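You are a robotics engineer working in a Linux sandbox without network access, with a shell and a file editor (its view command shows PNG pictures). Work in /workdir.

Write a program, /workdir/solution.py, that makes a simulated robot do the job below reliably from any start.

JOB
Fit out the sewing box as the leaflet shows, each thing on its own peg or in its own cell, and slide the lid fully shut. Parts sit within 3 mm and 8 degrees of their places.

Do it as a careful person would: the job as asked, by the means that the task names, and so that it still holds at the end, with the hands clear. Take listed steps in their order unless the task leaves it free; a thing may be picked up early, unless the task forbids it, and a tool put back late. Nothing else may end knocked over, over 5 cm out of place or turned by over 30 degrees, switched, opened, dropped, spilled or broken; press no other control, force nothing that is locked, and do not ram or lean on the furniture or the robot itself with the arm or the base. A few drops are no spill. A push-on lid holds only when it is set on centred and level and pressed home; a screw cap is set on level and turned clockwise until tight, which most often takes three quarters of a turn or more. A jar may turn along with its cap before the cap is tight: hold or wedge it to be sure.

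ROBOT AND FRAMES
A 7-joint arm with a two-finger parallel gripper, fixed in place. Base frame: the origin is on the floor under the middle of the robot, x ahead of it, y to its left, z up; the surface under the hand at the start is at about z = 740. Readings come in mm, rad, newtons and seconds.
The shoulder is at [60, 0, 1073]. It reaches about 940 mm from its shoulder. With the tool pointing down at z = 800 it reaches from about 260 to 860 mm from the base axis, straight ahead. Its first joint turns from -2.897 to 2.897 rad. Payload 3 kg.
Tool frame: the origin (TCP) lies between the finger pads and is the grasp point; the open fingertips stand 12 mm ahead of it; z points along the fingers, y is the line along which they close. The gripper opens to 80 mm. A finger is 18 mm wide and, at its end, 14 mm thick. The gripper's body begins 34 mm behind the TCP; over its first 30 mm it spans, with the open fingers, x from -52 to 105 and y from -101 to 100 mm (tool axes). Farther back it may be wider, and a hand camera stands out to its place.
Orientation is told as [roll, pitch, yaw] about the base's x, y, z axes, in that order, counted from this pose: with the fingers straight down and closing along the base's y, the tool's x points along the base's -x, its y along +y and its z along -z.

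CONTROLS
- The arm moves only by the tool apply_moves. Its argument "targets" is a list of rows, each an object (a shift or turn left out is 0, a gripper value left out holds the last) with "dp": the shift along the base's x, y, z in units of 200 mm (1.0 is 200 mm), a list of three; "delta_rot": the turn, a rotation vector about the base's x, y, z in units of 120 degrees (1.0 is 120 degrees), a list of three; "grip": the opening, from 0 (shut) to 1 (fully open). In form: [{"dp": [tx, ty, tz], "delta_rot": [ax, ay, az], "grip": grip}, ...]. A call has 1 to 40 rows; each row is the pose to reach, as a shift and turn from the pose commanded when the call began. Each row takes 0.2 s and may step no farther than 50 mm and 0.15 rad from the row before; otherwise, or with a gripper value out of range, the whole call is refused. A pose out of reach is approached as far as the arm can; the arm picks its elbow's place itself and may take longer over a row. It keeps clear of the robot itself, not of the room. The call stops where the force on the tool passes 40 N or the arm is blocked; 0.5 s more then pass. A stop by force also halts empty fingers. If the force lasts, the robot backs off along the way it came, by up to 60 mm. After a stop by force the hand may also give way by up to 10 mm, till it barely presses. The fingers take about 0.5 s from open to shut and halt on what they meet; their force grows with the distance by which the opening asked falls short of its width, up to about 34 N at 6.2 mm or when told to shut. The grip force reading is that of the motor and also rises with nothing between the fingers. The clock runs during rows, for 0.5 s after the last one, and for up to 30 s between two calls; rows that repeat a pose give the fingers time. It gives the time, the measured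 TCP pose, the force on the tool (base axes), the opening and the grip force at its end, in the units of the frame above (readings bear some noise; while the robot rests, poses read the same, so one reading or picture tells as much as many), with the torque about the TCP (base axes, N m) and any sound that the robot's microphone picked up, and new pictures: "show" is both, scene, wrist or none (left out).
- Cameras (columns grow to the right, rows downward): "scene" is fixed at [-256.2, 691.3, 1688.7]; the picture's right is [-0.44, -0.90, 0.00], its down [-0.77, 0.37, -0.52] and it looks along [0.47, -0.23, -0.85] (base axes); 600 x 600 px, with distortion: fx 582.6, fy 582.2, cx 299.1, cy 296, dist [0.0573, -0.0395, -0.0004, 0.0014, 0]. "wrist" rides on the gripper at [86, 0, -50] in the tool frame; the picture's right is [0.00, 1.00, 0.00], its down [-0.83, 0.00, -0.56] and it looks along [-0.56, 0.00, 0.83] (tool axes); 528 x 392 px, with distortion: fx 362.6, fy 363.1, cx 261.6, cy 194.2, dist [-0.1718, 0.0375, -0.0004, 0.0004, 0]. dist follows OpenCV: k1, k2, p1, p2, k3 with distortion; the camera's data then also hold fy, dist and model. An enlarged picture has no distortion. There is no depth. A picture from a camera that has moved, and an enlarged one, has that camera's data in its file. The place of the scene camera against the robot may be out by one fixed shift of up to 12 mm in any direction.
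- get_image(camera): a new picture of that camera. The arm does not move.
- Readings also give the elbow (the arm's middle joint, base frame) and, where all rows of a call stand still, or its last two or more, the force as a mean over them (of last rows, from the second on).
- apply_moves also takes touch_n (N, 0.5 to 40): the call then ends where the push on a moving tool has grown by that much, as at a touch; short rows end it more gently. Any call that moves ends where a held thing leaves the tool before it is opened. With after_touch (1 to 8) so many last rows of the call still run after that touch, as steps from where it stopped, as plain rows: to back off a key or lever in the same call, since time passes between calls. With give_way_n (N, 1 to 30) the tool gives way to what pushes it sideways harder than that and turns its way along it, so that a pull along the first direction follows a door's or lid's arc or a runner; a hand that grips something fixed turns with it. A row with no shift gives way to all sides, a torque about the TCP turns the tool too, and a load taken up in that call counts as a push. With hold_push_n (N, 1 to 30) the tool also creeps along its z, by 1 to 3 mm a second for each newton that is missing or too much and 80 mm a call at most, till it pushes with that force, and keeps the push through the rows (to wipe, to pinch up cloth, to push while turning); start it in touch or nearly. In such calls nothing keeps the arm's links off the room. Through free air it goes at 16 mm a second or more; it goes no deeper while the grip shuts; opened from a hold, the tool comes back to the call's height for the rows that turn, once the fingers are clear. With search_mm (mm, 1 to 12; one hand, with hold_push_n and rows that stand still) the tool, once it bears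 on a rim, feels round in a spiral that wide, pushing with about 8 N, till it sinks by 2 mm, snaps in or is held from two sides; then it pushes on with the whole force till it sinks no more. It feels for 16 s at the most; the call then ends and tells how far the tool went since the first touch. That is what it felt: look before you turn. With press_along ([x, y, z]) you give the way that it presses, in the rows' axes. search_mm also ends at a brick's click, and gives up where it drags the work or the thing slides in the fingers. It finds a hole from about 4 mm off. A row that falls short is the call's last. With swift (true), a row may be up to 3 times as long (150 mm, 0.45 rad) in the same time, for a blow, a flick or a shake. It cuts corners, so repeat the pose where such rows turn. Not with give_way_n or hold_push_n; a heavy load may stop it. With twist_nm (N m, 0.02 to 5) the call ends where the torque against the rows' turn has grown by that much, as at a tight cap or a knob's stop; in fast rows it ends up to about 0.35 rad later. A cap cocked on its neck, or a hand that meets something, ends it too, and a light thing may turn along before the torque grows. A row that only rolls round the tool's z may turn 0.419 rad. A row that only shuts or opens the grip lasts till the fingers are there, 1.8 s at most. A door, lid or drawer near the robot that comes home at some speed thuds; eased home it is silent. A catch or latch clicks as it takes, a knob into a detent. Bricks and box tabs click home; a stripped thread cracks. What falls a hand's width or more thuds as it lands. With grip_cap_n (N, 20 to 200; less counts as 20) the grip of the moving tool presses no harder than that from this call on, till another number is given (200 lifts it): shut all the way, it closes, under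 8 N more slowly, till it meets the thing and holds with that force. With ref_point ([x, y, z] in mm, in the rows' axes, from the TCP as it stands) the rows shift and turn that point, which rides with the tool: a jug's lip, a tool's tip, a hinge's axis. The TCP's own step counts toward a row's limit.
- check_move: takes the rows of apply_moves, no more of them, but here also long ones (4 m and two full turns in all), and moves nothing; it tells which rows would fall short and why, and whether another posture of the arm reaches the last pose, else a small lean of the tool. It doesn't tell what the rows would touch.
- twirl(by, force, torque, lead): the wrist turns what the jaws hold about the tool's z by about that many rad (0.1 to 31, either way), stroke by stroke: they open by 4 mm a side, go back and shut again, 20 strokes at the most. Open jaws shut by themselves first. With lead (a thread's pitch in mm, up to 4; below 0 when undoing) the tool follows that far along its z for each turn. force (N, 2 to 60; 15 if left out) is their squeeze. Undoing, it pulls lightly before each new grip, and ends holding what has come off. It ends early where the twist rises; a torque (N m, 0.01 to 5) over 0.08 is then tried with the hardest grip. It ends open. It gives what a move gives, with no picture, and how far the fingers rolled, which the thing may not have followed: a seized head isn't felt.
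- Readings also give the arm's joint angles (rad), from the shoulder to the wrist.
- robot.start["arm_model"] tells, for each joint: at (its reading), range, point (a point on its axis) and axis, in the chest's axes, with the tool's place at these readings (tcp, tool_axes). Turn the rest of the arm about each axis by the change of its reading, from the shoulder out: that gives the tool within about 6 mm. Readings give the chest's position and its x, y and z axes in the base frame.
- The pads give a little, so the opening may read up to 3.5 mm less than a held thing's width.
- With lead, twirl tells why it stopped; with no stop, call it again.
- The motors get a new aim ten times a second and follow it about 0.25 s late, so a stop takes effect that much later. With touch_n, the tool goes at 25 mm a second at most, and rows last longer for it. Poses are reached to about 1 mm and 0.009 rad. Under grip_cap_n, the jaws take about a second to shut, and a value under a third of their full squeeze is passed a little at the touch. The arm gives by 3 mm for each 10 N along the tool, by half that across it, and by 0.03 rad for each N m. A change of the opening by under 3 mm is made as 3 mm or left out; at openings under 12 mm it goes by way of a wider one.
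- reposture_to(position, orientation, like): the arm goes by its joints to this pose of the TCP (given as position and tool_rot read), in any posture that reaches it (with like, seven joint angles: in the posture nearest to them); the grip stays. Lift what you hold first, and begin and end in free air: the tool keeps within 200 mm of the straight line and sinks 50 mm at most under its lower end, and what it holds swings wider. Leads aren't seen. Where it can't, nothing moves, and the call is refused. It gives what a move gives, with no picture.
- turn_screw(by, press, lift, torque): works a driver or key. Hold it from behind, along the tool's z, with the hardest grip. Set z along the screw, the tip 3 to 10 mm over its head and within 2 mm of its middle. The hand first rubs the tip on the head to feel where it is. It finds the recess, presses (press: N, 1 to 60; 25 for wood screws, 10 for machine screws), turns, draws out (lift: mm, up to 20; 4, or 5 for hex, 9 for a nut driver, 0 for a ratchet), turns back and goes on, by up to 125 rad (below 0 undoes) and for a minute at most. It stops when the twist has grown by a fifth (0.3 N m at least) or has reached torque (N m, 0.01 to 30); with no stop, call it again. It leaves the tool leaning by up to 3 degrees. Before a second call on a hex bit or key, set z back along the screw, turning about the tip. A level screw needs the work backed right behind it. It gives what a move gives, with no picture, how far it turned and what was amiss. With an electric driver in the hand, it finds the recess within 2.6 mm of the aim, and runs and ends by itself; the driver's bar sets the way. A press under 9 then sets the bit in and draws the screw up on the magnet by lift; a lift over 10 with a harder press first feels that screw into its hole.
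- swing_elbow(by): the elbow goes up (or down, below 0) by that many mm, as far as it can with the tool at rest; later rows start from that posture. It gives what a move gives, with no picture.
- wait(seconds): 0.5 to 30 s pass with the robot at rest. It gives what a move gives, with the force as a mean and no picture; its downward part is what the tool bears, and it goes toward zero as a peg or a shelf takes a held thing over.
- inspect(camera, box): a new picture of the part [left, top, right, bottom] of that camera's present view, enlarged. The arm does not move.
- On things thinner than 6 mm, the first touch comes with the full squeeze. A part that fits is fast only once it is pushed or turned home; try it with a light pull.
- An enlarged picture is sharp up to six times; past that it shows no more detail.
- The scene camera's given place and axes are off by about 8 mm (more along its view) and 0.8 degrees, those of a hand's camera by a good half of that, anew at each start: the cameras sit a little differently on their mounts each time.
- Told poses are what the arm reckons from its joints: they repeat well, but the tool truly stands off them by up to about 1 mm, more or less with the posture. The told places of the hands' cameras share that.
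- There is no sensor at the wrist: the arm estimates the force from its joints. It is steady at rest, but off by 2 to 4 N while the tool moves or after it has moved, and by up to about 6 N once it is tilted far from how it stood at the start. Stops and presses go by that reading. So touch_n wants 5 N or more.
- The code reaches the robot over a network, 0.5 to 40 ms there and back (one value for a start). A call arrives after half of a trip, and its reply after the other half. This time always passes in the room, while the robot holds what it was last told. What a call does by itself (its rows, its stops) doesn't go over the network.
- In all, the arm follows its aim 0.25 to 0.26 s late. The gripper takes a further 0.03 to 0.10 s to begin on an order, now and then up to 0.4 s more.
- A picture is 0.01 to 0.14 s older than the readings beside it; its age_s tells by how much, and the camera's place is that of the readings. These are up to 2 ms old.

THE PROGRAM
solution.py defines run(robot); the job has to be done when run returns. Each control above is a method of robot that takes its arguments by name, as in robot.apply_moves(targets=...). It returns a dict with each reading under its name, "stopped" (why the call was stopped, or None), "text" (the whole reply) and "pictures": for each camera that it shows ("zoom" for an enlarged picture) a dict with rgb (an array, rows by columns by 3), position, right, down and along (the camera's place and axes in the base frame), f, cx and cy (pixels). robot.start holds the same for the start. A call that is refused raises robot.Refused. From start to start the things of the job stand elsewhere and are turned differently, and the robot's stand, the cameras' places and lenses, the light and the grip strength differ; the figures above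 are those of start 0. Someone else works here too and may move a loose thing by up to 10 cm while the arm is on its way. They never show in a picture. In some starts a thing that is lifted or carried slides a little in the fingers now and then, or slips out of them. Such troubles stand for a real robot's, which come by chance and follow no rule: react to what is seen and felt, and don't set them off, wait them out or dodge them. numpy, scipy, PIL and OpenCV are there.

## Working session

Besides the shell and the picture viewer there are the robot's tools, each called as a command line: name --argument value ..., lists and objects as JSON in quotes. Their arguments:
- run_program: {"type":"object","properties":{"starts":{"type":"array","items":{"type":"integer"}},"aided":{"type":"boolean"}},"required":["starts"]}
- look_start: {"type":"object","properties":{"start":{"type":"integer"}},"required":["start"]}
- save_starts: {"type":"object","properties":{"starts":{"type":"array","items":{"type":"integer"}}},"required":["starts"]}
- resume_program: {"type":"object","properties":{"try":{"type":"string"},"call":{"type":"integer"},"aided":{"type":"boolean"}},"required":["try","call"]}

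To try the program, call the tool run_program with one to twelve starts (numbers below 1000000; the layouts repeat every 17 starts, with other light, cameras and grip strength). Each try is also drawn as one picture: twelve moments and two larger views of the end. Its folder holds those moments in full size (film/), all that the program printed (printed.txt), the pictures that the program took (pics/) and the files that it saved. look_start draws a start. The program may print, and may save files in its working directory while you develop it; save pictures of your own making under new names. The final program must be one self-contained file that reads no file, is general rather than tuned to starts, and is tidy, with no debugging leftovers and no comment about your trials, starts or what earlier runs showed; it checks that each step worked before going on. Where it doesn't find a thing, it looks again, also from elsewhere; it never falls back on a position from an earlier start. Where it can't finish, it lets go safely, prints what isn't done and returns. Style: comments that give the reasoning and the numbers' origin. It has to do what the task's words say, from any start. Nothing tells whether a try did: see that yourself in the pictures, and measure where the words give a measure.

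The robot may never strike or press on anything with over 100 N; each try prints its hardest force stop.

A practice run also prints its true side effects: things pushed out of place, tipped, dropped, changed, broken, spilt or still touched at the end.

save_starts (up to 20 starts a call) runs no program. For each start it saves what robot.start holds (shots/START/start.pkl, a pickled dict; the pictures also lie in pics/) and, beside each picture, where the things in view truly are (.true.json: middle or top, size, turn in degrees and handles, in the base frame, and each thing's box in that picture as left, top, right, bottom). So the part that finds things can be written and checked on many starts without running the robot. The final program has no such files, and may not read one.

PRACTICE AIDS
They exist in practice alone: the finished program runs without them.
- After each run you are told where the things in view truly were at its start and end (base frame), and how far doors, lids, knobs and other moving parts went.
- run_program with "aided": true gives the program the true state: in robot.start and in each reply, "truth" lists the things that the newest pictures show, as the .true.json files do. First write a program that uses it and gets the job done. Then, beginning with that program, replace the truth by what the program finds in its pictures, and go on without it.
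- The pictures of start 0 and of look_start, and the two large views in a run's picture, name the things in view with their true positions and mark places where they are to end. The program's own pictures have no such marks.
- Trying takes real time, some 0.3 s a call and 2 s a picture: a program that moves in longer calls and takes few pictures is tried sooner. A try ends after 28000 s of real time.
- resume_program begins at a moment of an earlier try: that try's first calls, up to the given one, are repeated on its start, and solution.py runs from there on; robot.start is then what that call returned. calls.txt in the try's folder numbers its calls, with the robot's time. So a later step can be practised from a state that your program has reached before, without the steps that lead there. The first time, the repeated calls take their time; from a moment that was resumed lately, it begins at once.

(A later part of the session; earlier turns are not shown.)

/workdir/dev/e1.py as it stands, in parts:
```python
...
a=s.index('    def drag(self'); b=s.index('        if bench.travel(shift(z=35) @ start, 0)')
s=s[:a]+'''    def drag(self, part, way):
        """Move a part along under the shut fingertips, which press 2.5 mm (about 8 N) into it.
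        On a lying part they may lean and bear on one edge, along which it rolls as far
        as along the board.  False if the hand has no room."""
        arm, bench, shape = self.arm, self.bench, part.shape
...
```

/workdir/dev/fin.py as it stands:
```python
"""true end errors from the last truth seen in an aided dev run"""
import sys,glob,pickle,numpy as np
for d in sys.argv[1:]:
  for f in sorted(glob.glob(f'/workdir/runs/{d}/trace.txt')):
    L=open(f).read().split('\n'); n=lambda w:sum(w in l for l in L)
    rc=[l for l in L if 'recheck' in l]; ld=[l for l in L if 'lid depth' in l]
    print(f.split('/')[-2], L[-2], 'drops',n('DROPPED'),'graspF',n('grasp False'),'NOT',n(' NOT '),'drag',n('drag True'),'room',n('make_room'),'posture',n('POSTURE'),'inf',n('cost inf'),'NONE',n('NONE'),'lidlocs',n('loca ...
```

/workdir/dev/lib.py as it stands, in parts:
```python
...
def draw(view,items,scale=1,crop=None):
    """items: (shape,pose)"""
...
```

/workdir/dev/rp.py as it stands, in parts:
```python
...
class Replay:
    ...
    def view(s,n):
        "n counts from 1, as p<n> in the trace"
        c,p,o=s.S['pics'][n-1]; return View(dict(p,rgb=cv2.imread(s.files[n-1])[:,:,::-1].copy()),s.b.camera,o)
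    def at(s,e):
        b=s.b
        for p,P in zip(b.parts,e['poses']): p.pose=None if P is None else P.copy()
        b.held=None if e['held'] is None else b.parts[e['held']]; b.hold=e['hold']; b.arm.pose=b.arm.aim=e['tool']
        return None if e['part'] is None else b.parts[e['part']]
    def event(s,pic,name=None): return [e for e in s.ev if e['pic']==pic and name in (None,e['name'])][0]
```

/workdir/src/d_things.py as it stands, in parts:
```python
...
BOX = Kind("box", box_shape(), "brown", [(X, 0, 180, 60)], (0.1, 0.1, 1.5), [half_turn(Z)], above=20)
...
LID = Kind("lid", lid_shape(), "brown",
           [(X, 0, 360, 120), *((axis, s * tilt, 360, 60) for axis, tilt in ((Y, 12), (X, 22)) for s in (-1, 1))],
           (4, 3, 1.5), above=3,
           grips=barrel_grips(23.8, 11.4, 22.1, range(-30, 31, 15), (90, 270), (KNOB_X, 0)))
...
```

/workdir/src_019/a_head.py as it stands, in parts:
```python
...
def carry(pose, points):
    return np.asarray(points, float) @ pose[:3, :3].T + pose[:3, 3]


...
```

run_program --starts '[51,52,53,54,55,56,57,58,59,60,61,62]' --aided true

```text
start 51: the program ran to its end; ended at 877 s after 440 calls; force stops 0; side effects: none; picture: runs/027_start51/film.png
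truly, at the start (base frame, mm): walnut sewing box middle [352.0, 571.0, 778.0], turned -45.0 degrees; long divider middle [45.0, 808.0, 757.0], turned -136.0 degrees; short divider middle [147.0, 719.0, 772.0], turned 45.0 degrees; short divider middle [183.0, 684.0, 772.0], turned 45.0 degrees; pink silk reel middle [584.0, 426.0, 766.0], turned -177.0 degrees; orange silk reel middle [483.0, 467.0, 766.0], turned 160.0 degrees; green silk reel middle [521.0, 532.0, 766.0], turned 132.0 degrees; purple silk reel middle [556.0, 488.0, 766.0], turned 133.0 degrees; brass thimble middle [694.0, 485.0, 750.0], turned -154.0 degrees; bobbin block middle [44.0, 526.0, 763.0], turned -111.0 degrees; cream bobbin middle [477.0, 342.0, 755.0], turned -30.0 degrees; cream bobbin middle [364.0, 229.0, 755.0], turned -158.0 degrees; cream bobbin middle [277.0, 282.0, 755.0], turned 14.0 degrees; cream bobbin middle [321.0, 257.0, 755.0], turned 167.0 degrees; red pincushion middle [-68.0, 618.0, 767.0], turned -21.0 degrees; round tape measure middle [465.0, 176.0, 758.0], turned 50.0 degrees
truly, at the end (base frame, mm): walnut sewing box middle [350.0, 573.0, 778.0], turned -44.0 degrees; long divider middle [359.0, 581.0, 771.0], turned -45.0 degrees; short divider middle [305.0, 579.0, 771.0], turned 45.0 degrees; short divider middle [357.0, 527.0, 771.0], turned -134.0 degrees; pink silk reel middle [321.0, 662.0, 771.0], turned -71.0 degrees; orange silk reel middle [350.0, 633.0, 771.0], turned 86.0 degrees; green silk reel middle [380.0, 603.0, 771.0], turned 147.0 degrees; purple silk reel middle [411.0, 574.0, 771.0], turned -50.0 degrees; brass thimble middle [440.0, 545.0, 780.0], turned -168.0 degrees; bobbin block middle [332.0, 552.0, 768.0], turned 136.0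 degrees; cream bobbin middle [356.0, 555.0, 778.0], turned -21.0 degrees; cream bobbin middle [333.0, 576.0, 778.0], turned 146.0 degrees; cream bobbin middle [330.0, 528.0, 778.0], turned -93.0 degrees; cream bobbin middle [307.0, 549.0, 778.0], turned -154.0 degrees; red pincushion middle [277.0, 606.0, 772.0], turned 114.0 degrees; round tape measure middle [384.0, 501.0, 763.0], turned -44.0 degrees
Done: all parts are in place and the lid is shut.

start 52: the program ran to its end; ended at 1051 s after 535 calls; force stops 0; side effects: none; picture: runs/027_start52/film.png
truly, at the start (base frame, mm): walnut sewing box middle [390.0, 460.0, 778.0], turned -45.0 degrees; long divider middle [152.0, 644.0, 772.0], turned 45.0 degrees; short divider middle [186.0, 610.0, 772.0], turned 45.0 degrees; short divider middle [221.0, 575.0, 772.0], turned 45.0 degrees; pink silk reel middle [667.0, 254.0, 766.0], turned -7.0 degrees; orange silk reel middle [661.0, 353.0, 752.0], turned 123.0 degrees; green silk reel middle [796.0, 370.0, 757.0], turned -94.0 degrees; purple silk reel middle [503.0, 504.0, 757.0], turned -151.0 degrees; brass thimble middle [518.0, 311.0, 759.0], turned 33.0 degrees; bobbin block middle [146.0, 499.0, 763.0], turned 142.0 degrees; cream bobbin middle [327.0, 182.0, 755.0], turned -158.0 degrees; cream bobbin middle [235.0, 214.0, 746.0], turned -59.0 degrees; cream bobbin middle [454.0, 198.0, 755.0], turned 127.0 degrees; cream bobbin middle [447.0, 18.0, 755.0], turned -136.0 degrees; red pincushion middle [22.0, 598.0, 767.0], turned -75.0 degrees; round tape measure middle [471.0, 132.0, 758.0], turned 53.0 degrees
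truly, at the end (base frame, mm): walnut sewing box middle [371.0, 479.0, 778.0], turned -45.0 degrees; long divider middle [380.0, 488.0, 771.0], turned -45.0 degrees; short divider middle [326.0, 486.0, 771.0], turned 45.0 degrees; short divider middle [379.0, 434.0, 771.0], turned 45.0 degrees; pink silk reel middle [341.0, 569.0, 771.0], turned 104.0 degrees; orange silk reel middle [372.0, 539.0, 771.0], turned 156.0 degrees; green silk reel middle [402.0, 510.0, 771.0], turned -139.0 degrees; purple silk reel middle [432.0, 480.0, 771.0], turned -136.0 degrees; brass thimble middle [462.0, 450.0, 780.0], turned -26.0 degrees; bobbin block middle [354.0, 459.0, 768.0], turned -44.0 degrees; cream bobbin middle [378.0, 462.0, 778.0], turned -22.0 degrees; cream bobbin middle [330.0, 456.0, 778.0], turned -99.0 degrees; cream bobbin middle [356.0, 483.0, 778.0], turned 69.0 degrees; cream bobbin middle [352.0, 434.0, 778.0], turned 180.0 degrees; red pincushion middle [297.0, 514.0, 772.0], turned -140.0 degrees; round tape measure middle [408.0, 405.0, 763.0], turned -45.0 degrees
Done: all parts are in place and the lid is shut.

start 53: the program ran to its end; ended at 915 s after 453 calls; force stops 0; side effects: none; picture: runs/027_start53/film.png
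truly, at the start (base frame, mm): walnut sewing box middle [460.0, 531.0, 778.0], turned -45.0 degrees; long divider middle [190.0, 725.0, 766.0], turned -115.0 degrees; short divider middle [257.0, 681.0, 772.0], turned 45.0 degrees; short divider middle [292.0, 646.0, 772.0], turned 45.0 degrees; pink silk reel middle [601.0, 341.0, 766.0], turned 157.0 degrees; orange silk reel middle [786.0, 407.0, 757.0], turned 26.0 degrees; green silk reel middle [634.0, 424.0, 766.0], turned -128.0 degrees; purple silk reel middle [649.0, 475.0, 766.0], turned -148.0 degrees; brass thimble middle [737.0, 471.0, 750.0], turned 13.0 degrees; bobbin block middle [156.0, 537.0, 763.0], turned -154.0 degrees; cream bobbin middle [270.0, 540.0, 755.0], turned -18.0 degrees; cream bobbin middle [535.0, 257.0, 755.0], turned 69.0 degrees; cream bobbin middle [372.0, 210.0, 749.0], turned -43.0 degrees; cream bobbin middle [534.0, 364.0, 755.0], turned 71.0 degrees; red pincushion middle [66.0, 630.0, 767.0], turned 153.0 degrees; round tape measure middle [421.0, 259.0, 758.0], turned 40.0 degrees
truly, at the end (base frame, mm): walnut sewing box middle [459.0, 533.0, 778.0], turned -45.0 degrees; long divider middle [468.0, 542.0, 771.0], turned -45.0 degrees; short divider middle [414.0, 540.0, 771.0], turned 45.0 degrees; short divider middle [466.0, 488.0, 771.0], turned 45.0 degrees; pink silk reel middle [430.0, 623.0, 771.0], turned -114.0 degrees; orange silk reel middle [461.0, 593.0, 771.0], turned 71.0 degrees; green silk reel middle [490.0, 563.0, 771.0], turned -98.0 degrees; purple silk reel middle [520.0, 533.0, 771.0], turned -73.0 degrees; brass thimble middle [550.0, 503.0, 780.0], turned -42.0 degrees; bobbin block middle [440.0, 512.0, 768.0], turned 133.0 degrees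; cream bobbin middle [415.0, 511.0, 778.0], turned -135.0 degrees; cream bobbin middle [443.0, 537.0, 778.0], turned -23.0 degrees; cream bobbin middle [437.0, 488.0, 778.0], turned -7.0 degrees; cream bobbin middle [465.0, 514.0, 778.0], turned -36.0 degrees; red pincushion middle [387.0, 567.0, 772.0], turned 68.0 degrees; round tape measure middle [493.0, 460.0, 763.0], turned -44.0 degrees
Done: all parts are in place and the lid is shut.

start 54: the program ran to its end; ended at 894 s after 449 calls; force stops 0; side effects: none; picture: runs/027_start54/film.png
truly, at the start (base frame, mm): walnut sewing box middle [460.0, 531.0, 778.0], turned -45.0 degrees; long divider middle [223.0, 715.0, 772.0], turned 45.0 degrees; short divider middle [257.0, 681.0, 772.0], turned 45.0 degrees; short divider middle [292.0, 646.0, 772.0], turned 45.0 degrees; pink silk reel middle [588.0, 574.0, 757.0], turned 151.0 degrees; orange silk reel middle [720.0, 455.0, 757.0], turned -47.0 degrees; green silk reel middle [787.0, 360.0, 757.0], turned -32.0 degrees; purple silk reel middle [551.0, 620.0, 752.0], turned -37.0 degrees; brass thimble middle [703.0, 373.0, 759.0], turned -127.0 degrees; bobbin block middle [171.0, 512.0, 763.0], turned 73.0 degrees; cream bobbin middle [483.0, 250.0, 755.0], turned 127.0 degrees; cream bobbin middle [550.0, 356.0, 755.0], turned -53.0 degrees; cream bobbin middle [503.0, 302.0, 755.0], turned 71.0 degrees; cream bobbin middle [439.0, 227.0, 755.0], turned -16.0 degrees; red pincushion middle [116.0, 752.0, 758.0], turned -29.0 degrees; round tape measure middle [573.0, 160.0, 758.0], turned 164.0 degrees
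truly, at the end (base frame, mm): walnut sewing box middle [460.0, 532.0, 778.0], turned -45.0 degrees; long divider middle [469.0, 541.0, 771.0], turned -45.0 degrees; short divider middle [415.0, 539.0, 771.0], turned -135.0 degrees; short divider middle [467.0, 487.0, 771.0], turned 45.0 degrees; pink silk reel middle [431.0, 621.0, 771.0], turned -164.0 degrees; orange silk reel middle [461.0, 592.0, 771.0], turned -18.0 degrees; green silk reel middle [490.0, 562.0, 771.0], turned 13.0 degrees; purple silk reel middle [520.0, 533.0, 771.0], turned -126.0 degrees; brass thimble middle [549.0, 503.0, 780.0], turned 137.0 degrees; bobbin block middle [440.0, 512.0, 768.0], turned -44.0 degrees; cream bobbin middle [442.0, 536.0, 778.0], turned 113.0 degrees; cream bobbin middle [464.0, 515.0, 778.0], turned -157.0 degrees; cream bobbin middle [438.0, 488.0, 778.0], turned -20.0 degrees; cream bobbin middle [416.0, 509.0, 778.0], turned -121.0 degrees; red pincushion middle [388.0, 565.0, 772.0], turned 6.0 degrees; round tape measure middle [494.0, 460.0, 763.0], turned -45.0 degrees
Done: all parts are in place and the lid is shut.

start 55: the program ran to its end; ended at 901 s after 467 calls; force stops 0; side effects: none; picture: runs/027_start55/film.png
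truly, at the start (base frame, mm): walnut sewing box middle [460.0, 460.0, 778.0], turned -45.0 degrees; long divider middle [223.0, 644.0, 772.0], turned 45.0 degrees; short divider middle [257.0, 610.0, 772.0], turned 45.0 degrees; short divider middle [292.0, 575.0, 772.0], turned 45.0 degrees; pink silk reel middle [586.0, 340.0, 766.0], turned 42.0 degrees; orange silk reel middle [666.0, 410.0, 757.0], turned -121.0 degrees; green silk reel middle [757.0, 330.0, 757.0], turned -98.0 degrees; purple silk reel middle [834.0, 349.0, 757.0], turned 65.0 degrees; brass thimble middle [750.0, 271.0, 759.0], turned -30.0 degrees; bobbin block middle [201.0, 486.0, 763.0], turned -92.0 degrees; cream bobbin middle [503.0, 289.0, 755.0], turned -111.0 degrees; cream bobbin middle [421.0, 170.0, 755.0], turned -162.0 degrees; cream bobbin middle [564.0, 103.0, 755.0], turned -159.0 degrees; cream bobbin middle [503.0, 19.0, 749.0], turned -51.0 degrees; red pincushion middle [84.0, 668.0, 758.0], turned -58.0 degrees; round tape measure middle [512.0, 137.0, 758.0], turned -109.0 degrees
truly, at the end (base frame, mm): walnut sewing box middle [460.0, 461.0, 778.0], turned -45.0 degrees; long divider middle [469.0, 470.0, 771.0], turned -45.0 degrees; short divider middle [467.0, 416.0, 771.0], turned 45.0 degrees; short divider middle [415.0, 468.0, 771.0], turned 45.0 degrees; pink silk reel middle [431.0, 551.0, 771.0], turned 162.0 degrees; orange silk reel middle [461.0, 521.0, 771.0], turned -78.0 degrees; green silk reel middle [491.0, 491.0, 771.0], turned -52.0 degrees; purple silk reel middle [521.0, 462.0, 771.0], turned 47.0 degrees; brass thimble middle [550.0, 432.0, 780.0], turned 0.0 degrees; bobbin block middle [441.0, 440.0, 768.0], turned 133.0 degrees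; cream bobbin middle [465.0, 442.0, 778.0], turned 96.0 degrees; cream bobbin middle [417.0, 439.0, 778.0], turned 121.0 degrees; cream bobbin middle [444.0, 465.0, 778.0], turned 166.0 degrees; cream bobbin middle [438.0, 416.0, 778.0], turned 139.0 degrees; red pincushion middle [388.0, 494.0, 772.0], turned -175.0 degrees; round tape measure middle [494.0, 388.0, 763.0], turned -44.0 degrees
Done: all parts are in place and the lid is shut.

start 56: the program ran to its end; ended at 992 s after 479 calls; force stops 0; side effects: none; picture: runs/027_start56/film.png
truly, at the start (base frame, mm): walnut sewing box middle [385.0, 606.0, 778.0], turned -53.0 degrees; long divider middle [117.0, 750.0, 772.0], turned 45.0 degrees; short divider middle [151.0, 716.0, 772.0], turned 45.0 degrees; short divider middle [186.0, 681.0, 772.0], turned 45.0 degrees; pink silk reel middle [633.0, 357.0, 766.0], turned 124.0 degrees; orange silk reel middle [599.0, 500.0, 752.0], turned 139.0 degrees; green silk reel middle [424.0, 426.0, 766.0], turned -123.0 degrees; purple silk reel middle [486.0, 407.0, 766.0], turned -97.0 degrees; brass thimble middle [688.0, 466.0, 750.0], turned 80.0 degrees; bobbin block middle [134.0, 579.0, 763.0], turned -126.0 degrees; cream bobbin middle [270.0, 272.0, 755.0], turned -120.0 degrees; cream bobbin middle [407.0, 376.0, 755.0], turned -18.0 degrees; cream bobbin middle [328.0, 226.0, 755.0], turned -127.0 degrees; cream bobbin middle [338.0, 337.0, 755.0], turned -65.0 degrees; red pincushion middle [10.0, 552.0, 767.0], turned -98.0 degrees; round tape measure middle [425.0, 250.0, 758.0], turned 148.0 degrees
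truly, at the end (base frame, mm): walnut sewing box middle [385.0, 606.0, 778.0], turned -53.0 degrees; long divider middle [395.0, 614.0, 771.0], turned -53.0 degrees; short divider middle [385.0, 560.0, 771.0], turned 37.0 degrees; short divider middle [340.0, 619.0, 771.0], turned -143.0 degrees; pink silk reel middle [370.0, 699.0, 771.0], turned -170.0 degrees; orange silk reel middle [394.0, 665.0, 771.0], turned -27.0 degrees; green silk reel middle [420.0, 632.0, 771.0], turned -101.0 degrees; purple silk reel middle [445.0, 598.0, 771.0], turned -46.0 degrees; brass thimble middle [469.0, 564.0, 780.0], turned 58.0 degrees; bobbin block middle [362.0, 590.0, 768.0], turned 127.0 degrees; cream bobbin middle [356.0, 567.0, 778.0], turned -114.0 degrees; cream bobbin middle [368.0, 614.0, 778.0], turned -37.0 degrees; cream bobbin middle [387.0, 589.0, 778.0], turned -63.0 degrees; cream bobbin middle [338.0, 592.0, 778.0], turned -135.0 degrees; red pincushion middle [318.0, 649.0, 772.0], turned -1.0 degrees; round tape measure middle [408.0, 529.0, 763.0], turned -53.0 degrees
Done: all parts are in place and the lid is shut.

start 57: the program ran to its end; ended at 1151 s after 580 calls; force stops 0; side effects: none; picture: runs/027_start57/film.png
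truly, at the start (base frame, mm): walnut sewing box middle [460.0, 531.0, 778.0], turned -45.0 degrees; long divider middle [175.0, 781.0, 752.0], turned 6.0 degrees; short divider middle [257.0, 681.0, 772.0], turned 45.0 degrees; short divider middle [292.0, 646.0, 772.0], turned 45.0 degrees; pink silk reel middle [734.0, 451.0, 757.0], turned -24.0 degrees; orange silk reel middle [545.0, 621.0, 757.0], turned -156.0 degrees; green silk reel middle [596.0, 582.0, 757.0], turned 91.0 degrees; purple silk reel middle [813.0, 456.0, 757.0], turned -83.0 degrees; brass thimble middle [773.0, 315.0, 748.0], turned -100.0 degrees; bobbin block middle [146.0, 462.0, 763.0], turned -134.0 degrees; cream bobbin middle [530.0, 132.0, 755.0], turned -101.0 degrees; cream bobbin middle [479.0, 214.0, 755.0], turned -133.0 degrees; cream bobbin middle [380.0, 243.0, 755.0], turned -43.0 degrees; cream bobbin middle [455.0, 129.0, 749.0], turned -40.0 degrees; red pincushion middle [17.0, 721.0, 758.0], turned 11.0 degrees; round tape measure middle [586.0, 152.0, 758.0], turned 131.0 degrees
truly, at the end (base frame, mm): walnut sewing box middle [458.0, 532.0, 778.0], turned -45.0 degrees; long divider middle [467.0, 541.0, 771.0], turned -45.0 degrees; short divider middle [465.0, 486.0, 771.0], turned -135.0 degrees; short divider middle [413.0, 539.0, 771.0], turned 45.0 degrees; pink silk reel middle [430.0, 622.0, 771.0], turned 36.0 degrees; orange silk reel middle [459.0, 592.0, 771.0], turned -142.0 degrees; green silk reel middle [489.0, 562.0, 771.0], turned 106.0 degrees; purple silk reel middle [519.0, 532.0, 771.0], turned 35.0 degrees; brass thimble middle [548.0, 502.0, 780.0], turned -69.0 degrees; bobbin block middle [438.0, 513.0, 768.0], turned 135.0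 degrees; cream bobbin middle [414.0, 510.0, 778.0], turned -145.0 degrees; cream bobbin middle [441.0, 537.0, 778.0], turned -120.0 degrees; cream bobbin middle [463.0, 515.0, 778.0], turned 25.0 degrees; cream bobbin middle [436.0, 489.0, 778.0], turned 25.0 degrees; red pincushion middle [386.0, 565.0, 772.0], turned 16.0 degrees; round tape measure middle [492.0, 458.0, 763.0], turned -44.0 degrees
Done: all parts are in place and the lid is shut.

start 58: the program ran to its end; ended at 893 s after 449 calls; force stops 0; side effects: none; picture: runs/027_start58/film.png
truly, at the start (base frame, mm): walnut sewing box middle [814.0, 121.0, 778.0], turned -93.0 degrees; long divider middle [785.0, 401.0, 766.0], turned -89.0 degrees; short divider middle [713.0, 400.0, 772.0], turned 0.0 degrees; short divider middle [713.0, 350.0, 772.0], turned 0.0 degrees; pink silk reel middle [900.0, -99.0, 757.0], turned 61.0 degrees; orange silk reel middle [800.0, -195.0, 766.0], turned -55.0 degrees; green silk reel middle [816.0, -56.0, 766.0], turned -139.0 degrees; purple silk reel middle [755.0, -71.0, 766.0], turned 156.0 degrees; brass thimble middle [862.0, -38.0, 750.0], turned 130.0 degrees; bobbin block middle [505.0, 357.0, 763.0], turned -14.0 degrees; cream bobbin middle [550.0, -218.0, 750.0], turned -154.0 degrees; cream bobbin middle [509.0, -93.0, 755.0], turned -137.0 degrees; cream bobbin middle [570.0, -102.0, 755.0], turned -87.0 degrees; cream bobbin middle [470.0, -3.0, 751.0], turned 39.0 degrees; red pincushion middle [645.0, 493.0, 767.0], turned -176.0 degrees; round tape measure middle [474.0, -153.0, 757.0], turned 168.0 degrees
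truly, at the end (base frame, mm): walnut sewing box middle [815.0, 123.0, 778.0], turned -93.0 degrees; long divider middle [827.0, 123.0, 771.0], turned -93.0 degrees; short divider middle [790.0, 161.0, 771.0], turned -3.0 degrees; short divider middle [786.0, 87.0, 771.0], turned -3.0 degrees; pink silk reel middle [862.0, 204.0, 771.0], turned 88.0 degrees; orange silk reel middle [860.0, 163.0, 771.0], turned 32.0 degrees; green silk reel middle [858.0, 121.0, 771.0], turned -112.0 degrees; purple silk reel middle [856.0, 79.0, 771.0], turned -146.0 degrees; brass thimble middle [853.0, 36.0, 780.0], turned -159.0 degrees; bobbin block middle [786.0, 124.0, 768.0], turned -95.0 degrees; cream bobbin middle [766.0, 111.0, 778.0], turned -82.0 degrees; cream bobbin middle [806.0, 138.0, 778.0], turned 155.0 degrees; cream bobbin middle [803.0, 107.0, 778.0], turned -45.0 degrees; cream bobbin middle [768.0, 142.0, 778.0], turned -66.0 degrees; red pincushion middle [791.0, 199.0, 772.0], turned -48.0 degrees; round tape measure middle [783.0, 49.0, 763.0], turned -93.0 degrees
Done: all parts are in place and the lid is shut.

start 59: the program ran to its end; ended at 931 s after 493 calls; force stops 0; side effects: none; picture: runs/027_start59/film.png
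truly, at the start (base frame, mm): walnut sewing box middle [390.0, 602.0, 778.0], turned -45.0 degrees; long divider middle [243.0, 829.0, 766.0], turned -50.0 degrees; short divider middle [186.0, 752.0, 772.0], turned 45.0 degrees; short divider middle [221.0, 716.0, 772.0], turned 45.0 degrees; pink silk reel middle [606.0, 453.0, 766.0], turned 179.0 degrees; orange silk reel middle [556.0, 414.0, 766.0], turned -93.0 degrees; green silk reel middle [720.0, 388.0, 752.0], turned -135.0 degrees; purple silk reel middle [628.0, 547.0, 752.0], turned -42.0 degrees; brass thimble middle [719.0, 507.0, 750.0], turned -84.0 degrees; bobbin block middle [148.0, 605.0, 763.0], turned -108.0 degrees; cream bobbin middle [273.0, 323.0, 751.0], turned 131.0 degrees; cream bobbin middle [455.0, 453.0, 755.0], turned 93.0 degrees; cream bobbin middle [382.0, 365.0, 755.0], turned 57.0 degrees; cream bobbin middle [324.0, 259.0, 749.0], turned -36.0 degrees; red pincushion middle [17.0, 758.0, 764.0], turned 74.0 degrees; round tape measure middle [430.0, 337.0, 758.0], turned -34.0 degrees
truly, at the end (base frame, mm): walnut sewing box middle [389.0, 604.0, 778.0], turned -45.0 degrees; long divider middle [398.0, 613.0, 771.0], turned -45.0 degrees; short divider middle [396.0, 558.0, 771.0], turned 45.0 degrees; short divider middle [343.0, 611.0, 771.0], turned 45.0 degrees; pink silk reel middle [359.0, 694.0, 771.0], turned -76.0 degrees; orange silk reel middle [389.0, 664.0, 771.0], turned 162.0 degrees; green silk reel middle [419.0, 634.0, 771.0], turned -107.0 degrees; purple silk reel middle [449.0, 605.0, 771.0], turned 153.0 degrees; brass thimble middle [478.0, 576.0, 780.0], turned -100.0 degrees; bobbin block middle [369.0, 583.0, 768.0], turned 136.0 degrees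; cream bobbin middle [345.0, 580.0, 778.0], turned 38.0 degrees; cream bobbin middle [371.0, 608.0, 778.0], turned 51.0 degrees; cream bobbin middle [394.0, 586.0, 778.0], turned 116.0 degrees; cream bobbin middle [368.0, 559.0, 778.0], turned -81.0 degrees; red pincushion middle [315.0, 636.0, 772.0], turned 160.0 degrees; round tape measure middle [423.0, 531.0, 763.0], turned -44.0 degrees
Done: all parts are in place and the lid is shut.

start 60: the program ran to its end; ended at 873 s after 438 calls; force stops 0; side effects: none; picture: runs/027_start60/film.png
truly, at the start (base frame, mm): walnut sewing box middle [460.0, 531.0, 778.0], turned -45.0 degrees; long divider middle [157.0, 780.0, 757.0], turned -123.0 degrees; short divider middle [257.0, 681.0, 772.0], turned 45.0 degrees; short divider middle [292.0, 646.0, 772.0], turned 45.0 degrees; pink silk reel middle [754.0, 344.0, 766.0], turned 14.0 degrees; orange silk reel middle [561.0, 368.0, 766.0], turned -146.0 degrees; green silk reel middle [780.0, 412.0, 757.0], turned -48.0 degrees; purple silk reel middle [731.0, 439.0, 757.0], turned 109.0 degrees; brass thimble middle [612.0, 419.0, 759.0], turned -15.0 degrees; bobbin block middle [220.0, 535.0, 763.0], turned -29.0 degrees; cream bobbin middle [462.0, 240.0, 755.0], turned -38.0 degrees; cream bobbin middle [429.0, 162.0, 746.0], turned 28.0 degrees; cream bobbin middle [536.0, 331.0, 755.0], turned 81.0 degrees; cream bobbin middle [530.0, 75.0, 746.0], turned 162.0 degrees; red pincushion middle [-3.0, 688.0, 758.0], turned -54.0 degrees; round tape measure middle [384.0, 227.0, 758.0], turned 133.0 degrees
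truly, at the end (base frame, mm): walnut sewing box middle [460.0, 531.0, 778.0], turned -45.0 degrees; long divider middle [469.0, 541.0, 771.0], turned -45.0 degrees; short divider middle [415.0, 538.0, 771.0], turned 45.0 degrees; short divider middle [467.0, 486.0, 771.0], turned -135.0 degrees; pink silk reel middle [431.0, 621.0, 771.0], turned 29.0 degrees; orange silk reel middle [461.0, 591.0, 771.0], turned 154.0 degrees; green silk reel middle [490.0, 562.0, 771.0], turned -2.0 degrees; purple silk reel middle [521.0, 532.0, 771.0], turned -7.0 degrees; brass thimble middle [550.0, 503.0, 780.0], turned -135.0 degrees; bobbin block middle [440.0, 512.0, 768.0], turned -46.0 degrees; cream bobbin middle [465.0, 514.0, 778.0], turned 12.0 degrees; cream bobbin middle [437.0, 487.0, 778.0], turned 12.0 degrees; cream bobbin middle [443.0, 536.0, 778.0], turned -158.0 degrees; cream bobbin middle [416.0, 509.0, 778.0], turned 87.0 degrees; red pincushion middle [388.0, 564.0, 772.0], turned -76.0 degrees; round tape measure middle [494.0, 459.0, 763.0], turned -44.0 degrees
Done: all parts are in place and the lid is shut.

start 61: the program ran to its end; ended at 1005 s after 519 calls; force stops 0; side effects: none; picture: runs/027_start61/film.png
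truly, at the start (base frame, mm): walnut sewing box middle [460.0, 531.0, 778.0], turned -45.0 degrees; long divider middle [226.0, 795.0, 766.0], turned 25.0 degrees; short divider middle [257.0, 681.0, 772.0], turned 45.0 degrees; short divider middle [292.0, 646.0, 772.0], turned 45.0 degrees; pink silk reel middle [729.0, 387.0, 766.0], turned -77.0 degrees; orange silk reel middle [712.0, 449.0, 752.0], turned -53.0 degrees; green silk reel middle [637.0, 377.0, 766.0], turned 162.0 degrees; purple silk reel middle [779.0, 457.0, 757.0], turned -176.0 degrees; brass thimble middle [662.0, 462.0, 759.0], turned -45.0 degrees; bobbin block middle [217.0, 592.0, 763.0], turned -140.0 degrees; cream bobbin middle [442.0, 153.0, 751.0], turned 157.0 degrees; cream bobbin middle [542.0, 334.0, 755.0], turned -50.0 degrees; cream bobbin middle [490.0, 182.0, 755.0], turned 154.0 degrees; cream bobbin middle [509.0, 99.0, 755.0], turned 124.0 degrees; red pincushion middle [69.0, 626.0, 767.0], turned -166.0 degrees; round tape measure middle [448.0, 238.0, 758.0], turned -94.0 degrees
truly, at the end (base frame, mm): walnut sewing box middle [449.0, 542.0, 778.0], turned -45.0 degrees; long divider middle [458.0, 551.0, 771.0], turned -45.0 degrees; short divider middle [403.0, 549.0, 771.0], turned 45.0 degrees; short divider middle [456.0, 497.0, 771.0], turned 45.0 degrees; pink silk reel middle [420.0, 632.0, 771.0], turned 26.0 degrees; orange silk reel middle [450.0, 602.0, 771.0], turned -6.0 degrees; green silk reel middle [479.0, 572.0, 771.0], turned 53.0 degrees; purple silk reel middle [509.0, 543.0, 771.0], turned -148.0 degrees; brass thimble middle [539.0, 512.0, 780.0], turned -166.0 degrees; bobbin block middle [430.0, 524.0, 768.0], turned 136.0 degrees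; cream bobbin middle [428.0, 499.0, 778.0], turned 110.0 degrees; cream bobbin middle [432.0, 548.0, 778.0], turned -65.0 degrees; cream bobbin middle [454.0, 526.0, 778.0], turned -148.0 degrees; cream bobbin middle [406.0, 521.0, 778.0], turned 52.0 degrees; red pincushion middle [375.0, 576.0, 772.0], turned 89.0 degrees; round tape measure middle [483.0, 470.0, 763.0], turned -44.0 degrees
Done: all parts are in place and the lid is shut.

start 62: the program ran to its end; ended at 891 s after 473 calls; force stops 0; side effects: none; picture: runs/027_start62/film.png
truly, at the start (base frame, mm): walnut sewing box middle [390.0, 611.0, 778.0], turned -45.0 degrees; long divider middle [152.0, 794.0, 772.0], turned 45.0 degrees; short divider middle [186.0, 760.0, 772.0], turned 45.0 degrees; short divider middle [222.0, 725.0, 772.0], turned 45.0 degrees; pink silk reel middle [575.0, 556.0, 766.0], turned 80.0 degrees; orange silk reel middle [743.0, 437.0, 752.0], turned 127.0 degrees; green silk reel middle [555.0, 493.0, 766.0], turned -168.0 degrees; purple silk reel middle [523.0, 657.0, 752.0], turned -51.0 degrees; brass thimble middle [623.0, 509.0, 759.0], turned -54.0 degrees; bobbin block middle [142.0, 601.0, 763.0], turned -80.0 degrees; cream bobbin middle [513.0, 382.0, 755.0], turned 141.0 degrees; cream bobbin middle [367.0, 344.0, 755.0], turned -91.0 degrees; cream bobbin middle [423.0, 225.0, 755.0], turned 126.0 degrees; cream bobbin middle [243.0, 348.0, 746.0], turned -15.0 degrees; red pincushion middle [26.0, 783.0, 763.0], turned -102.0 degrees; round tape measure middle [478.0, 171.0, 755.0], turned -89.0 degrees
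truly, at the end (base frame, mm): walnut sewing box middle [390.0, 612.0, 778.0], turned -45.0 degrees; long divider middle [399.0, 621.0, 771.0], turned -45.0 degrees; short divider middle [345.0, 619.0, 771.0], turned -135.0 degrees; short divider middle [398.0, 567.0, 771.0], turned 45.0 degrees; pink silk reel middle [361.0, 702.0, 771.0], turned 81.0 degrees; orange silk reel middle [391.0, 672.0, 771.0], turned 103.0 degrees; green silk reel middle [420.0, 643.0, 771.0], turned 43.0 degrees; purple silk reel middle [450.0, 613.0, 771.0], turned -59.0 degrees; brass thimble middle [479.0, 583.0, 780.0], turned -84.0 degrees; bobbin block middle [371.0, 593.0, 768.0], turned 135.0 degrees; cream bobbin middle [347.0, 590.0, 778.0], turned 51.0 degrees; cream bobbin middle [395.0, 595.0, 778.0], turned 16.0 degrees; cream bobbin middle [373.0, 617.0, 778.0], turned 78.0 degrees; cream bobbin middle [369.0, 568.0, 778.0], turned -1.0 degrees; red pincushion middle [319.0, 645.0, 772.0], turned -34.0 degrees; round tape measure middle [425.0, 540.0, 763.0], turned -45.0 degrees
Done: all parts are in place and the lid is shut.
```

```bash
cd /workdir && python3 dev/fin.py '027_*' && grep -h -A14 "recheck" runs/027_start52/trace.txt runs/027_start61/trace.txt | cut -c1-190
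```

```text
027_start51 [877s p137] end cpu 194s mem 253 MB drops 1 graspF 1 NOT 0 drag 0 room 0 posture 0 inf 0 NONE 0 lidlocs 3 | max 1.5  231.3
027_start52 [1051s p158] end cpu 142s mem 248 MB drops 0 graspF 1 NOT 0 drag 0 room 0 posture 1 inf 0 NONE 0 lidlocs 12 | max 1.0  230.9
027_start53 [915s p140] end cpu 200s mem 274 MB drops 0 graspF 1 NOT 0 drag 1 room 0 posture 0 inf 0 NONE 0 lidlocs 3 | max 1.0  231.2
027_start54 [894s p139] end cpu 200s mem 246 MB drops 0 graspF 1 NOT 0 drag 0 room 0 posture 0 inf 0 NONE 0 lidlocs 3 | max 1.0  231.2
027_start55 [901s p144] end cpu 183s mem 265 MB drops 0 graspF 1 NOT 0 drag 0 room 0 posture 0 inf 0 NONE 0 lidlocs 3 | max 1.6  231.3
027_start56 [992s p152] end cpu 282s mem 286 MB drops 0 graspF 1 NOT 0 drag 1 room 0 posture 0 inf 0 NONE 0 lidlocs 3 | max 1.2  231.4
027_start57 [1151s p180] end cpu 250s mem 320 MB drops 0 graspF 0 NOT 0 drag 0 room 0 posture 0 inf 0 NONE 0 lidlocs 3 | max 1.1  231.5
027_start58 [893s p141] end cpu 209s mem 243 MB drops 0 graspF 0 NOT 0 drag 0 room 0 posture 0 inf 0 NONE 0 lidlocs 3 | max 1.8  231.4
027_start59 [931s p147] end cpu 152s mem 248 MB drops 0 graspF 0 NOT 0 drag 1 room 0 posture 0 inf 0 NONE 0 lidlocs 3 | max 1.4  231.7
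027_start60 [873s p135] end cpu 184s mem 276 MB drops 1 graspF 0 NOT 0 drag 0 room 0 posture 0 inf 0 NONE 0 lidlocs 3 | max 0.9  231.5
027_start61 [1005s p161] end cpu 191s mem 251 MB drops 1 graspF 0 NOT 0 drag 0 room 0 posture 1 inf 0 NONE 0 lidlocs 5 | max 1.2  231.4
027_start62 [891s p145] end cpu 143s mem 243 MB drops 0 graspF 0 NOT 0 drag 0 room 0 posture 0 inf 0 NONE 0 lidlocs 3 | max 1.6  231.2
[745s p125] recheck  ['0.6', '0.8', '0.4', '0.3', '0.7', '0.4', '0.4', '0.8', '1.0', '0.5', '0.7', '0.6', '0.6', '0.4', '0.7']
[772s p127] locate lid fit0.84 [   1.5 -182.7   11.9] tilt 0 yaw -45 
[772s p127]   lid depth 0.0 [-232.  -182.7  -49.8] [-0.1 -0.1 -0.2]
[777s p129] locate box fit0.77 [ 0.  -0.  29.5] tilt 0 yaw -45 | est-true [-0.7  0.3 -1.2] tilt 0 yaw -45.0
[786s p131]   grasp True opening 23.0
[786s p132]   hold 0.59 moved [-0.1 -0.4 -0.3] turned [ 0.   0.3 -0. ] w 23.0 
[792s p133]   hold 0.35 moved [ 0.1 -0.4  0. ] turned [ 0.  -0.2  0. ] w 23.0 
[792s p134]   watch [0.0] marks 2422 2331 force [-0.3, -1.8, -1.1]
[800s p135]   watch [0.0] marks 2331 2215 force [1.4, -1.6, -1.0]
[800s p135]   lid depth 15.5 [-15.5  -0.   -0.1] [ 0.1  0.2 -0. ]
[804s p136]   watch [0.0] marks 2331 2029 force [-0.2, -3.1, -1.5]
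[804s p136]   lid depth 39.5 [-39.5  -0.2  -0.2] [ 0.1  0.2 -0. ]
[809s p136]   let go off home  force [-1.3, -2.8, -1.6] q [ 30 -29  33]
[818s p138]   track box True 0.47 [386.9 461.4 748.1] -44.9
[818s p138] locate lid fit0.81 [104.8   0.4  61.2] tilt 0 yaw -45 
--
[767s p122] recheck  ['0.3', '1.0', '0.5', '0.5', '0.2', '0.2', '0.4', '0.3', '0.7', '1.0', '0.8', '1.1', '1.2', '0.5', '0.7']
[804s p124] locate lid fit0.69 [  22.  -179.1   11.8] tilt 0 yaw 140 
[804s p124]   lid depth 0.0 [-211.5 -179.1  -49.9] [   0.1   -0.1 -174.5]
[808s p126] locate box fit0.65 [ 0.   0.  29.5] tilt 0 yaw -45 | est-true [ 1.3  0.6 -1. ] tilt 0 yaw -45.0
[820s p128]   grasp True opening 23.1
[820s p129]   hold 0.52 moved [-0.2  0.3  0.3] turned [ 0.  -0.1  0. ] w 23.1 
[829s p130]   hold 0.22 moved [ 0.1 -0.4 -1.2] turned [ 0.   0.2 -0. ] w 22.9 
[829s p131]   watch [0.0] marks 2209 2179 force [-1.5, 1.5, -0.4]
[837s p132]   watch [14.1] marks 2179 2076 force [1.7, -1.8, 0.0]
[837s p132]   lid depth 14.5 [-14.5  -1.2  -0.9] [ 0.  -0.2 -0.2]
[844s p133]   hold 0.39 moved [ 0.  -0.3 -0.9] turned [-0.   0.7 -0. ] w 22.9 
[850s p133]   let go off home  force [-1.1, -0.6, 7.5] q [-20  29  21]
[861s p135] locate lid fit0.59 find0.59 [ 225.  -148.1   12.7] tilt 0 yaw -75 
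[861s p135]   lid depth 0.0 [  -8.5 -148.1  -49. ] [  0.   0. -30.]
[867s p137] locate box fit0.73 [ 0.   0.  29.5] tilt 0 yaw -45 | est-true [ 0.8 -0.  -1.1] tilt 0 yaw -45.0
```

```bash
cd /workdir && sed -n '/recheck/,$p' runs/027_start52/trace.txt | tail -n +13 | cut -c1-170 | sed 's/  */ /g'
```

```text
[809s p136] let go off home force [-1.3, -2.8, -1.6] q [ 30 -29 33]
[818s p138] track box True 0.47 [386.9 461.4 748.1] -44.9
[818s p138] locate lid fit0.81 [104.8 0.4 61.2] tilt 0 yaw -45 
[818s p138] lid depth 128.7 [-128.7 0.4 -0.5] [ 0. -0. -0.1]
[851s p140] track box True 0.57 [384.7 462.5 748.3] -44.8
[851s p140] locate lid fit0.69 [ 3.1 0.4 60.4] tilt 1 yaw -45 
[851s p140] lid depth 230.2 [-230.2 0.4 -1.3] [-0.6 -0.5 -0.2]
[872s p142] track box True 0.57 [382.6 465.3 747.9] -44.7
[872s p142] locate lid fit0.68 [ 3.4 0.3 60.2] tilt 1 yaw -45 
[872s p142] lid depth 229.8 [-229.8 0.2 -1.4] [-0.8 -0.7 -0.2]
[893s p144] track box True 0.60 [380.8 467.1 748.2] -44.7
[893s p144] locate lid fit0.71 [ 3. 0.1 60.5] tilt 1 yaw -45 
[893s p144] lid depth 230.3 [-230.3 0. -1.2] [-0.6 -0.5 -0.2]
[914s p146] track box True 0.58 [379. 469.2 747.8] -44.6
[914s p146] locate lid fit0.71 [ 2.9 -0.1 60.3] tilt 1 yaw -45 
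[914s p146] lid depth 230.4 [-230.4 -0.1 -1.3] [-0.7 -0.7 -0.2]
[935s p148] track box True 0.58 [377.1 471.3 747.8] -44.6
[935s p148] locate lid fit0.71 [ 3. -0. 60.4] tilt 1 yaw -45 
[935s p148] lid depth 230.3 [-230.3 -0.1 -1.3] [-0.6 -0.6 -0.2]
[957s p150] track box True 0.61 [374.9 473.3 747.5] -44.6
[957s p150] locate lid fit0.64 [ 3.6 -0.4 60.2] tilt 1 yaw -45 
[957s p150] lid depth 229.6 [-229.6 -0.4 -1.5] [-1.1 -1.1 -0.1]
[978s p152] track box True 0.59 [374.1 474.3 747.7] -44.5
[978s p152] locate lid fit0.71 [ 3.2 0.2 60.2] tilt 1 yaw -45 
[978s p152] lid depth 230.1 [-230.1 0.2 -1.5] [-0.9 -0.9 -0.2]
[999s p154] track box True 0.61 [371.9 476.8 747.7] -44.5
[999s p154] locate lid fit0.70 [ 3.4 0.2 60.3] tilt 1 yaw -45 
[999s p154] lid depth 229.9 [-229.9 0.2 -1.4] [-0.9 -0.9 -0.2]
[1021s p156] track box True 0.59 [370.7 478.6 747.8] -44.5
[1021s p156] locate lid fit0.66 [ 3.4 0. 60. ] tilt 2 yaw -45 
[1021s p156] lid depth 229.7 [-229.7 0. -1.7] [-1.3 -1.2 -0.2]
[1042s p157] POSTURE reposture_to [ 157. 33. -111. 133. 36. 60. -16.] [ 56. -6. -6. 122. -0. 64. 50.] [391.2, 395.5, 1097.3] None
[1050s p158] track box True 0.58 [370.1 480. 748.6] -44.4
[1050s p158] locate lid fit0.75 [ 2.4 0. 60.4] tilt 1 yaw -45 
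[1050s p158] lid depth 230.9 [-230.9 0.1 -1.3] [-0.6 -0.7 -0.2]
[1051s p158] end cpu 142s mem 248 MB
```

View /workdir/runs/027_start52/film.png

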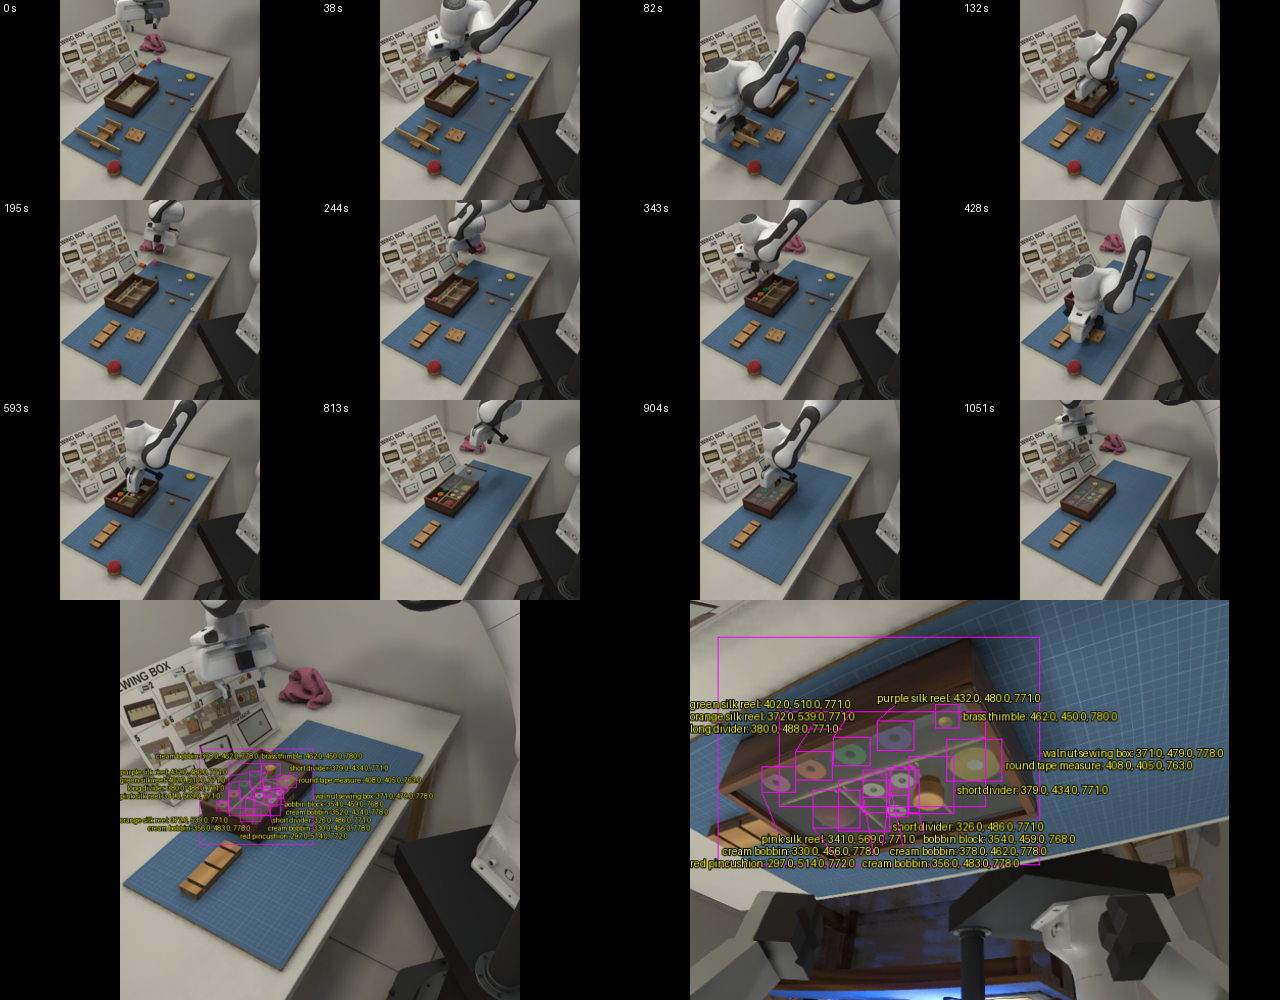

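```bash
cd /workdir/dev && cat > e5.py <<'EOF'
from rp import *
R=Replay('027_start52'); j=R.job; b=R.b
ims=[]
for pic in (142,):
    e=R.event(pic,'locate'); R.at(e)
    for n in (pic-1,pic):
        v=R.view(n); ims.append(draw(v,[(BOX.shape,b.box.pose),(LID.shape,b.lid.pose)],1.6)); print(carry(inv(b.box.pose),v.eye))
cv2.imwrite('/workdir/v/a.png',np.hstack(ims))
print(R.S['clarity'])
EOF
OMP_NUM_THREADS=1 timeout 550 python3 e5.py
```

```text
[  65.44 -159.9   270.28]
[169.14 198.75 220.5 ]
0.7648308234471731
```

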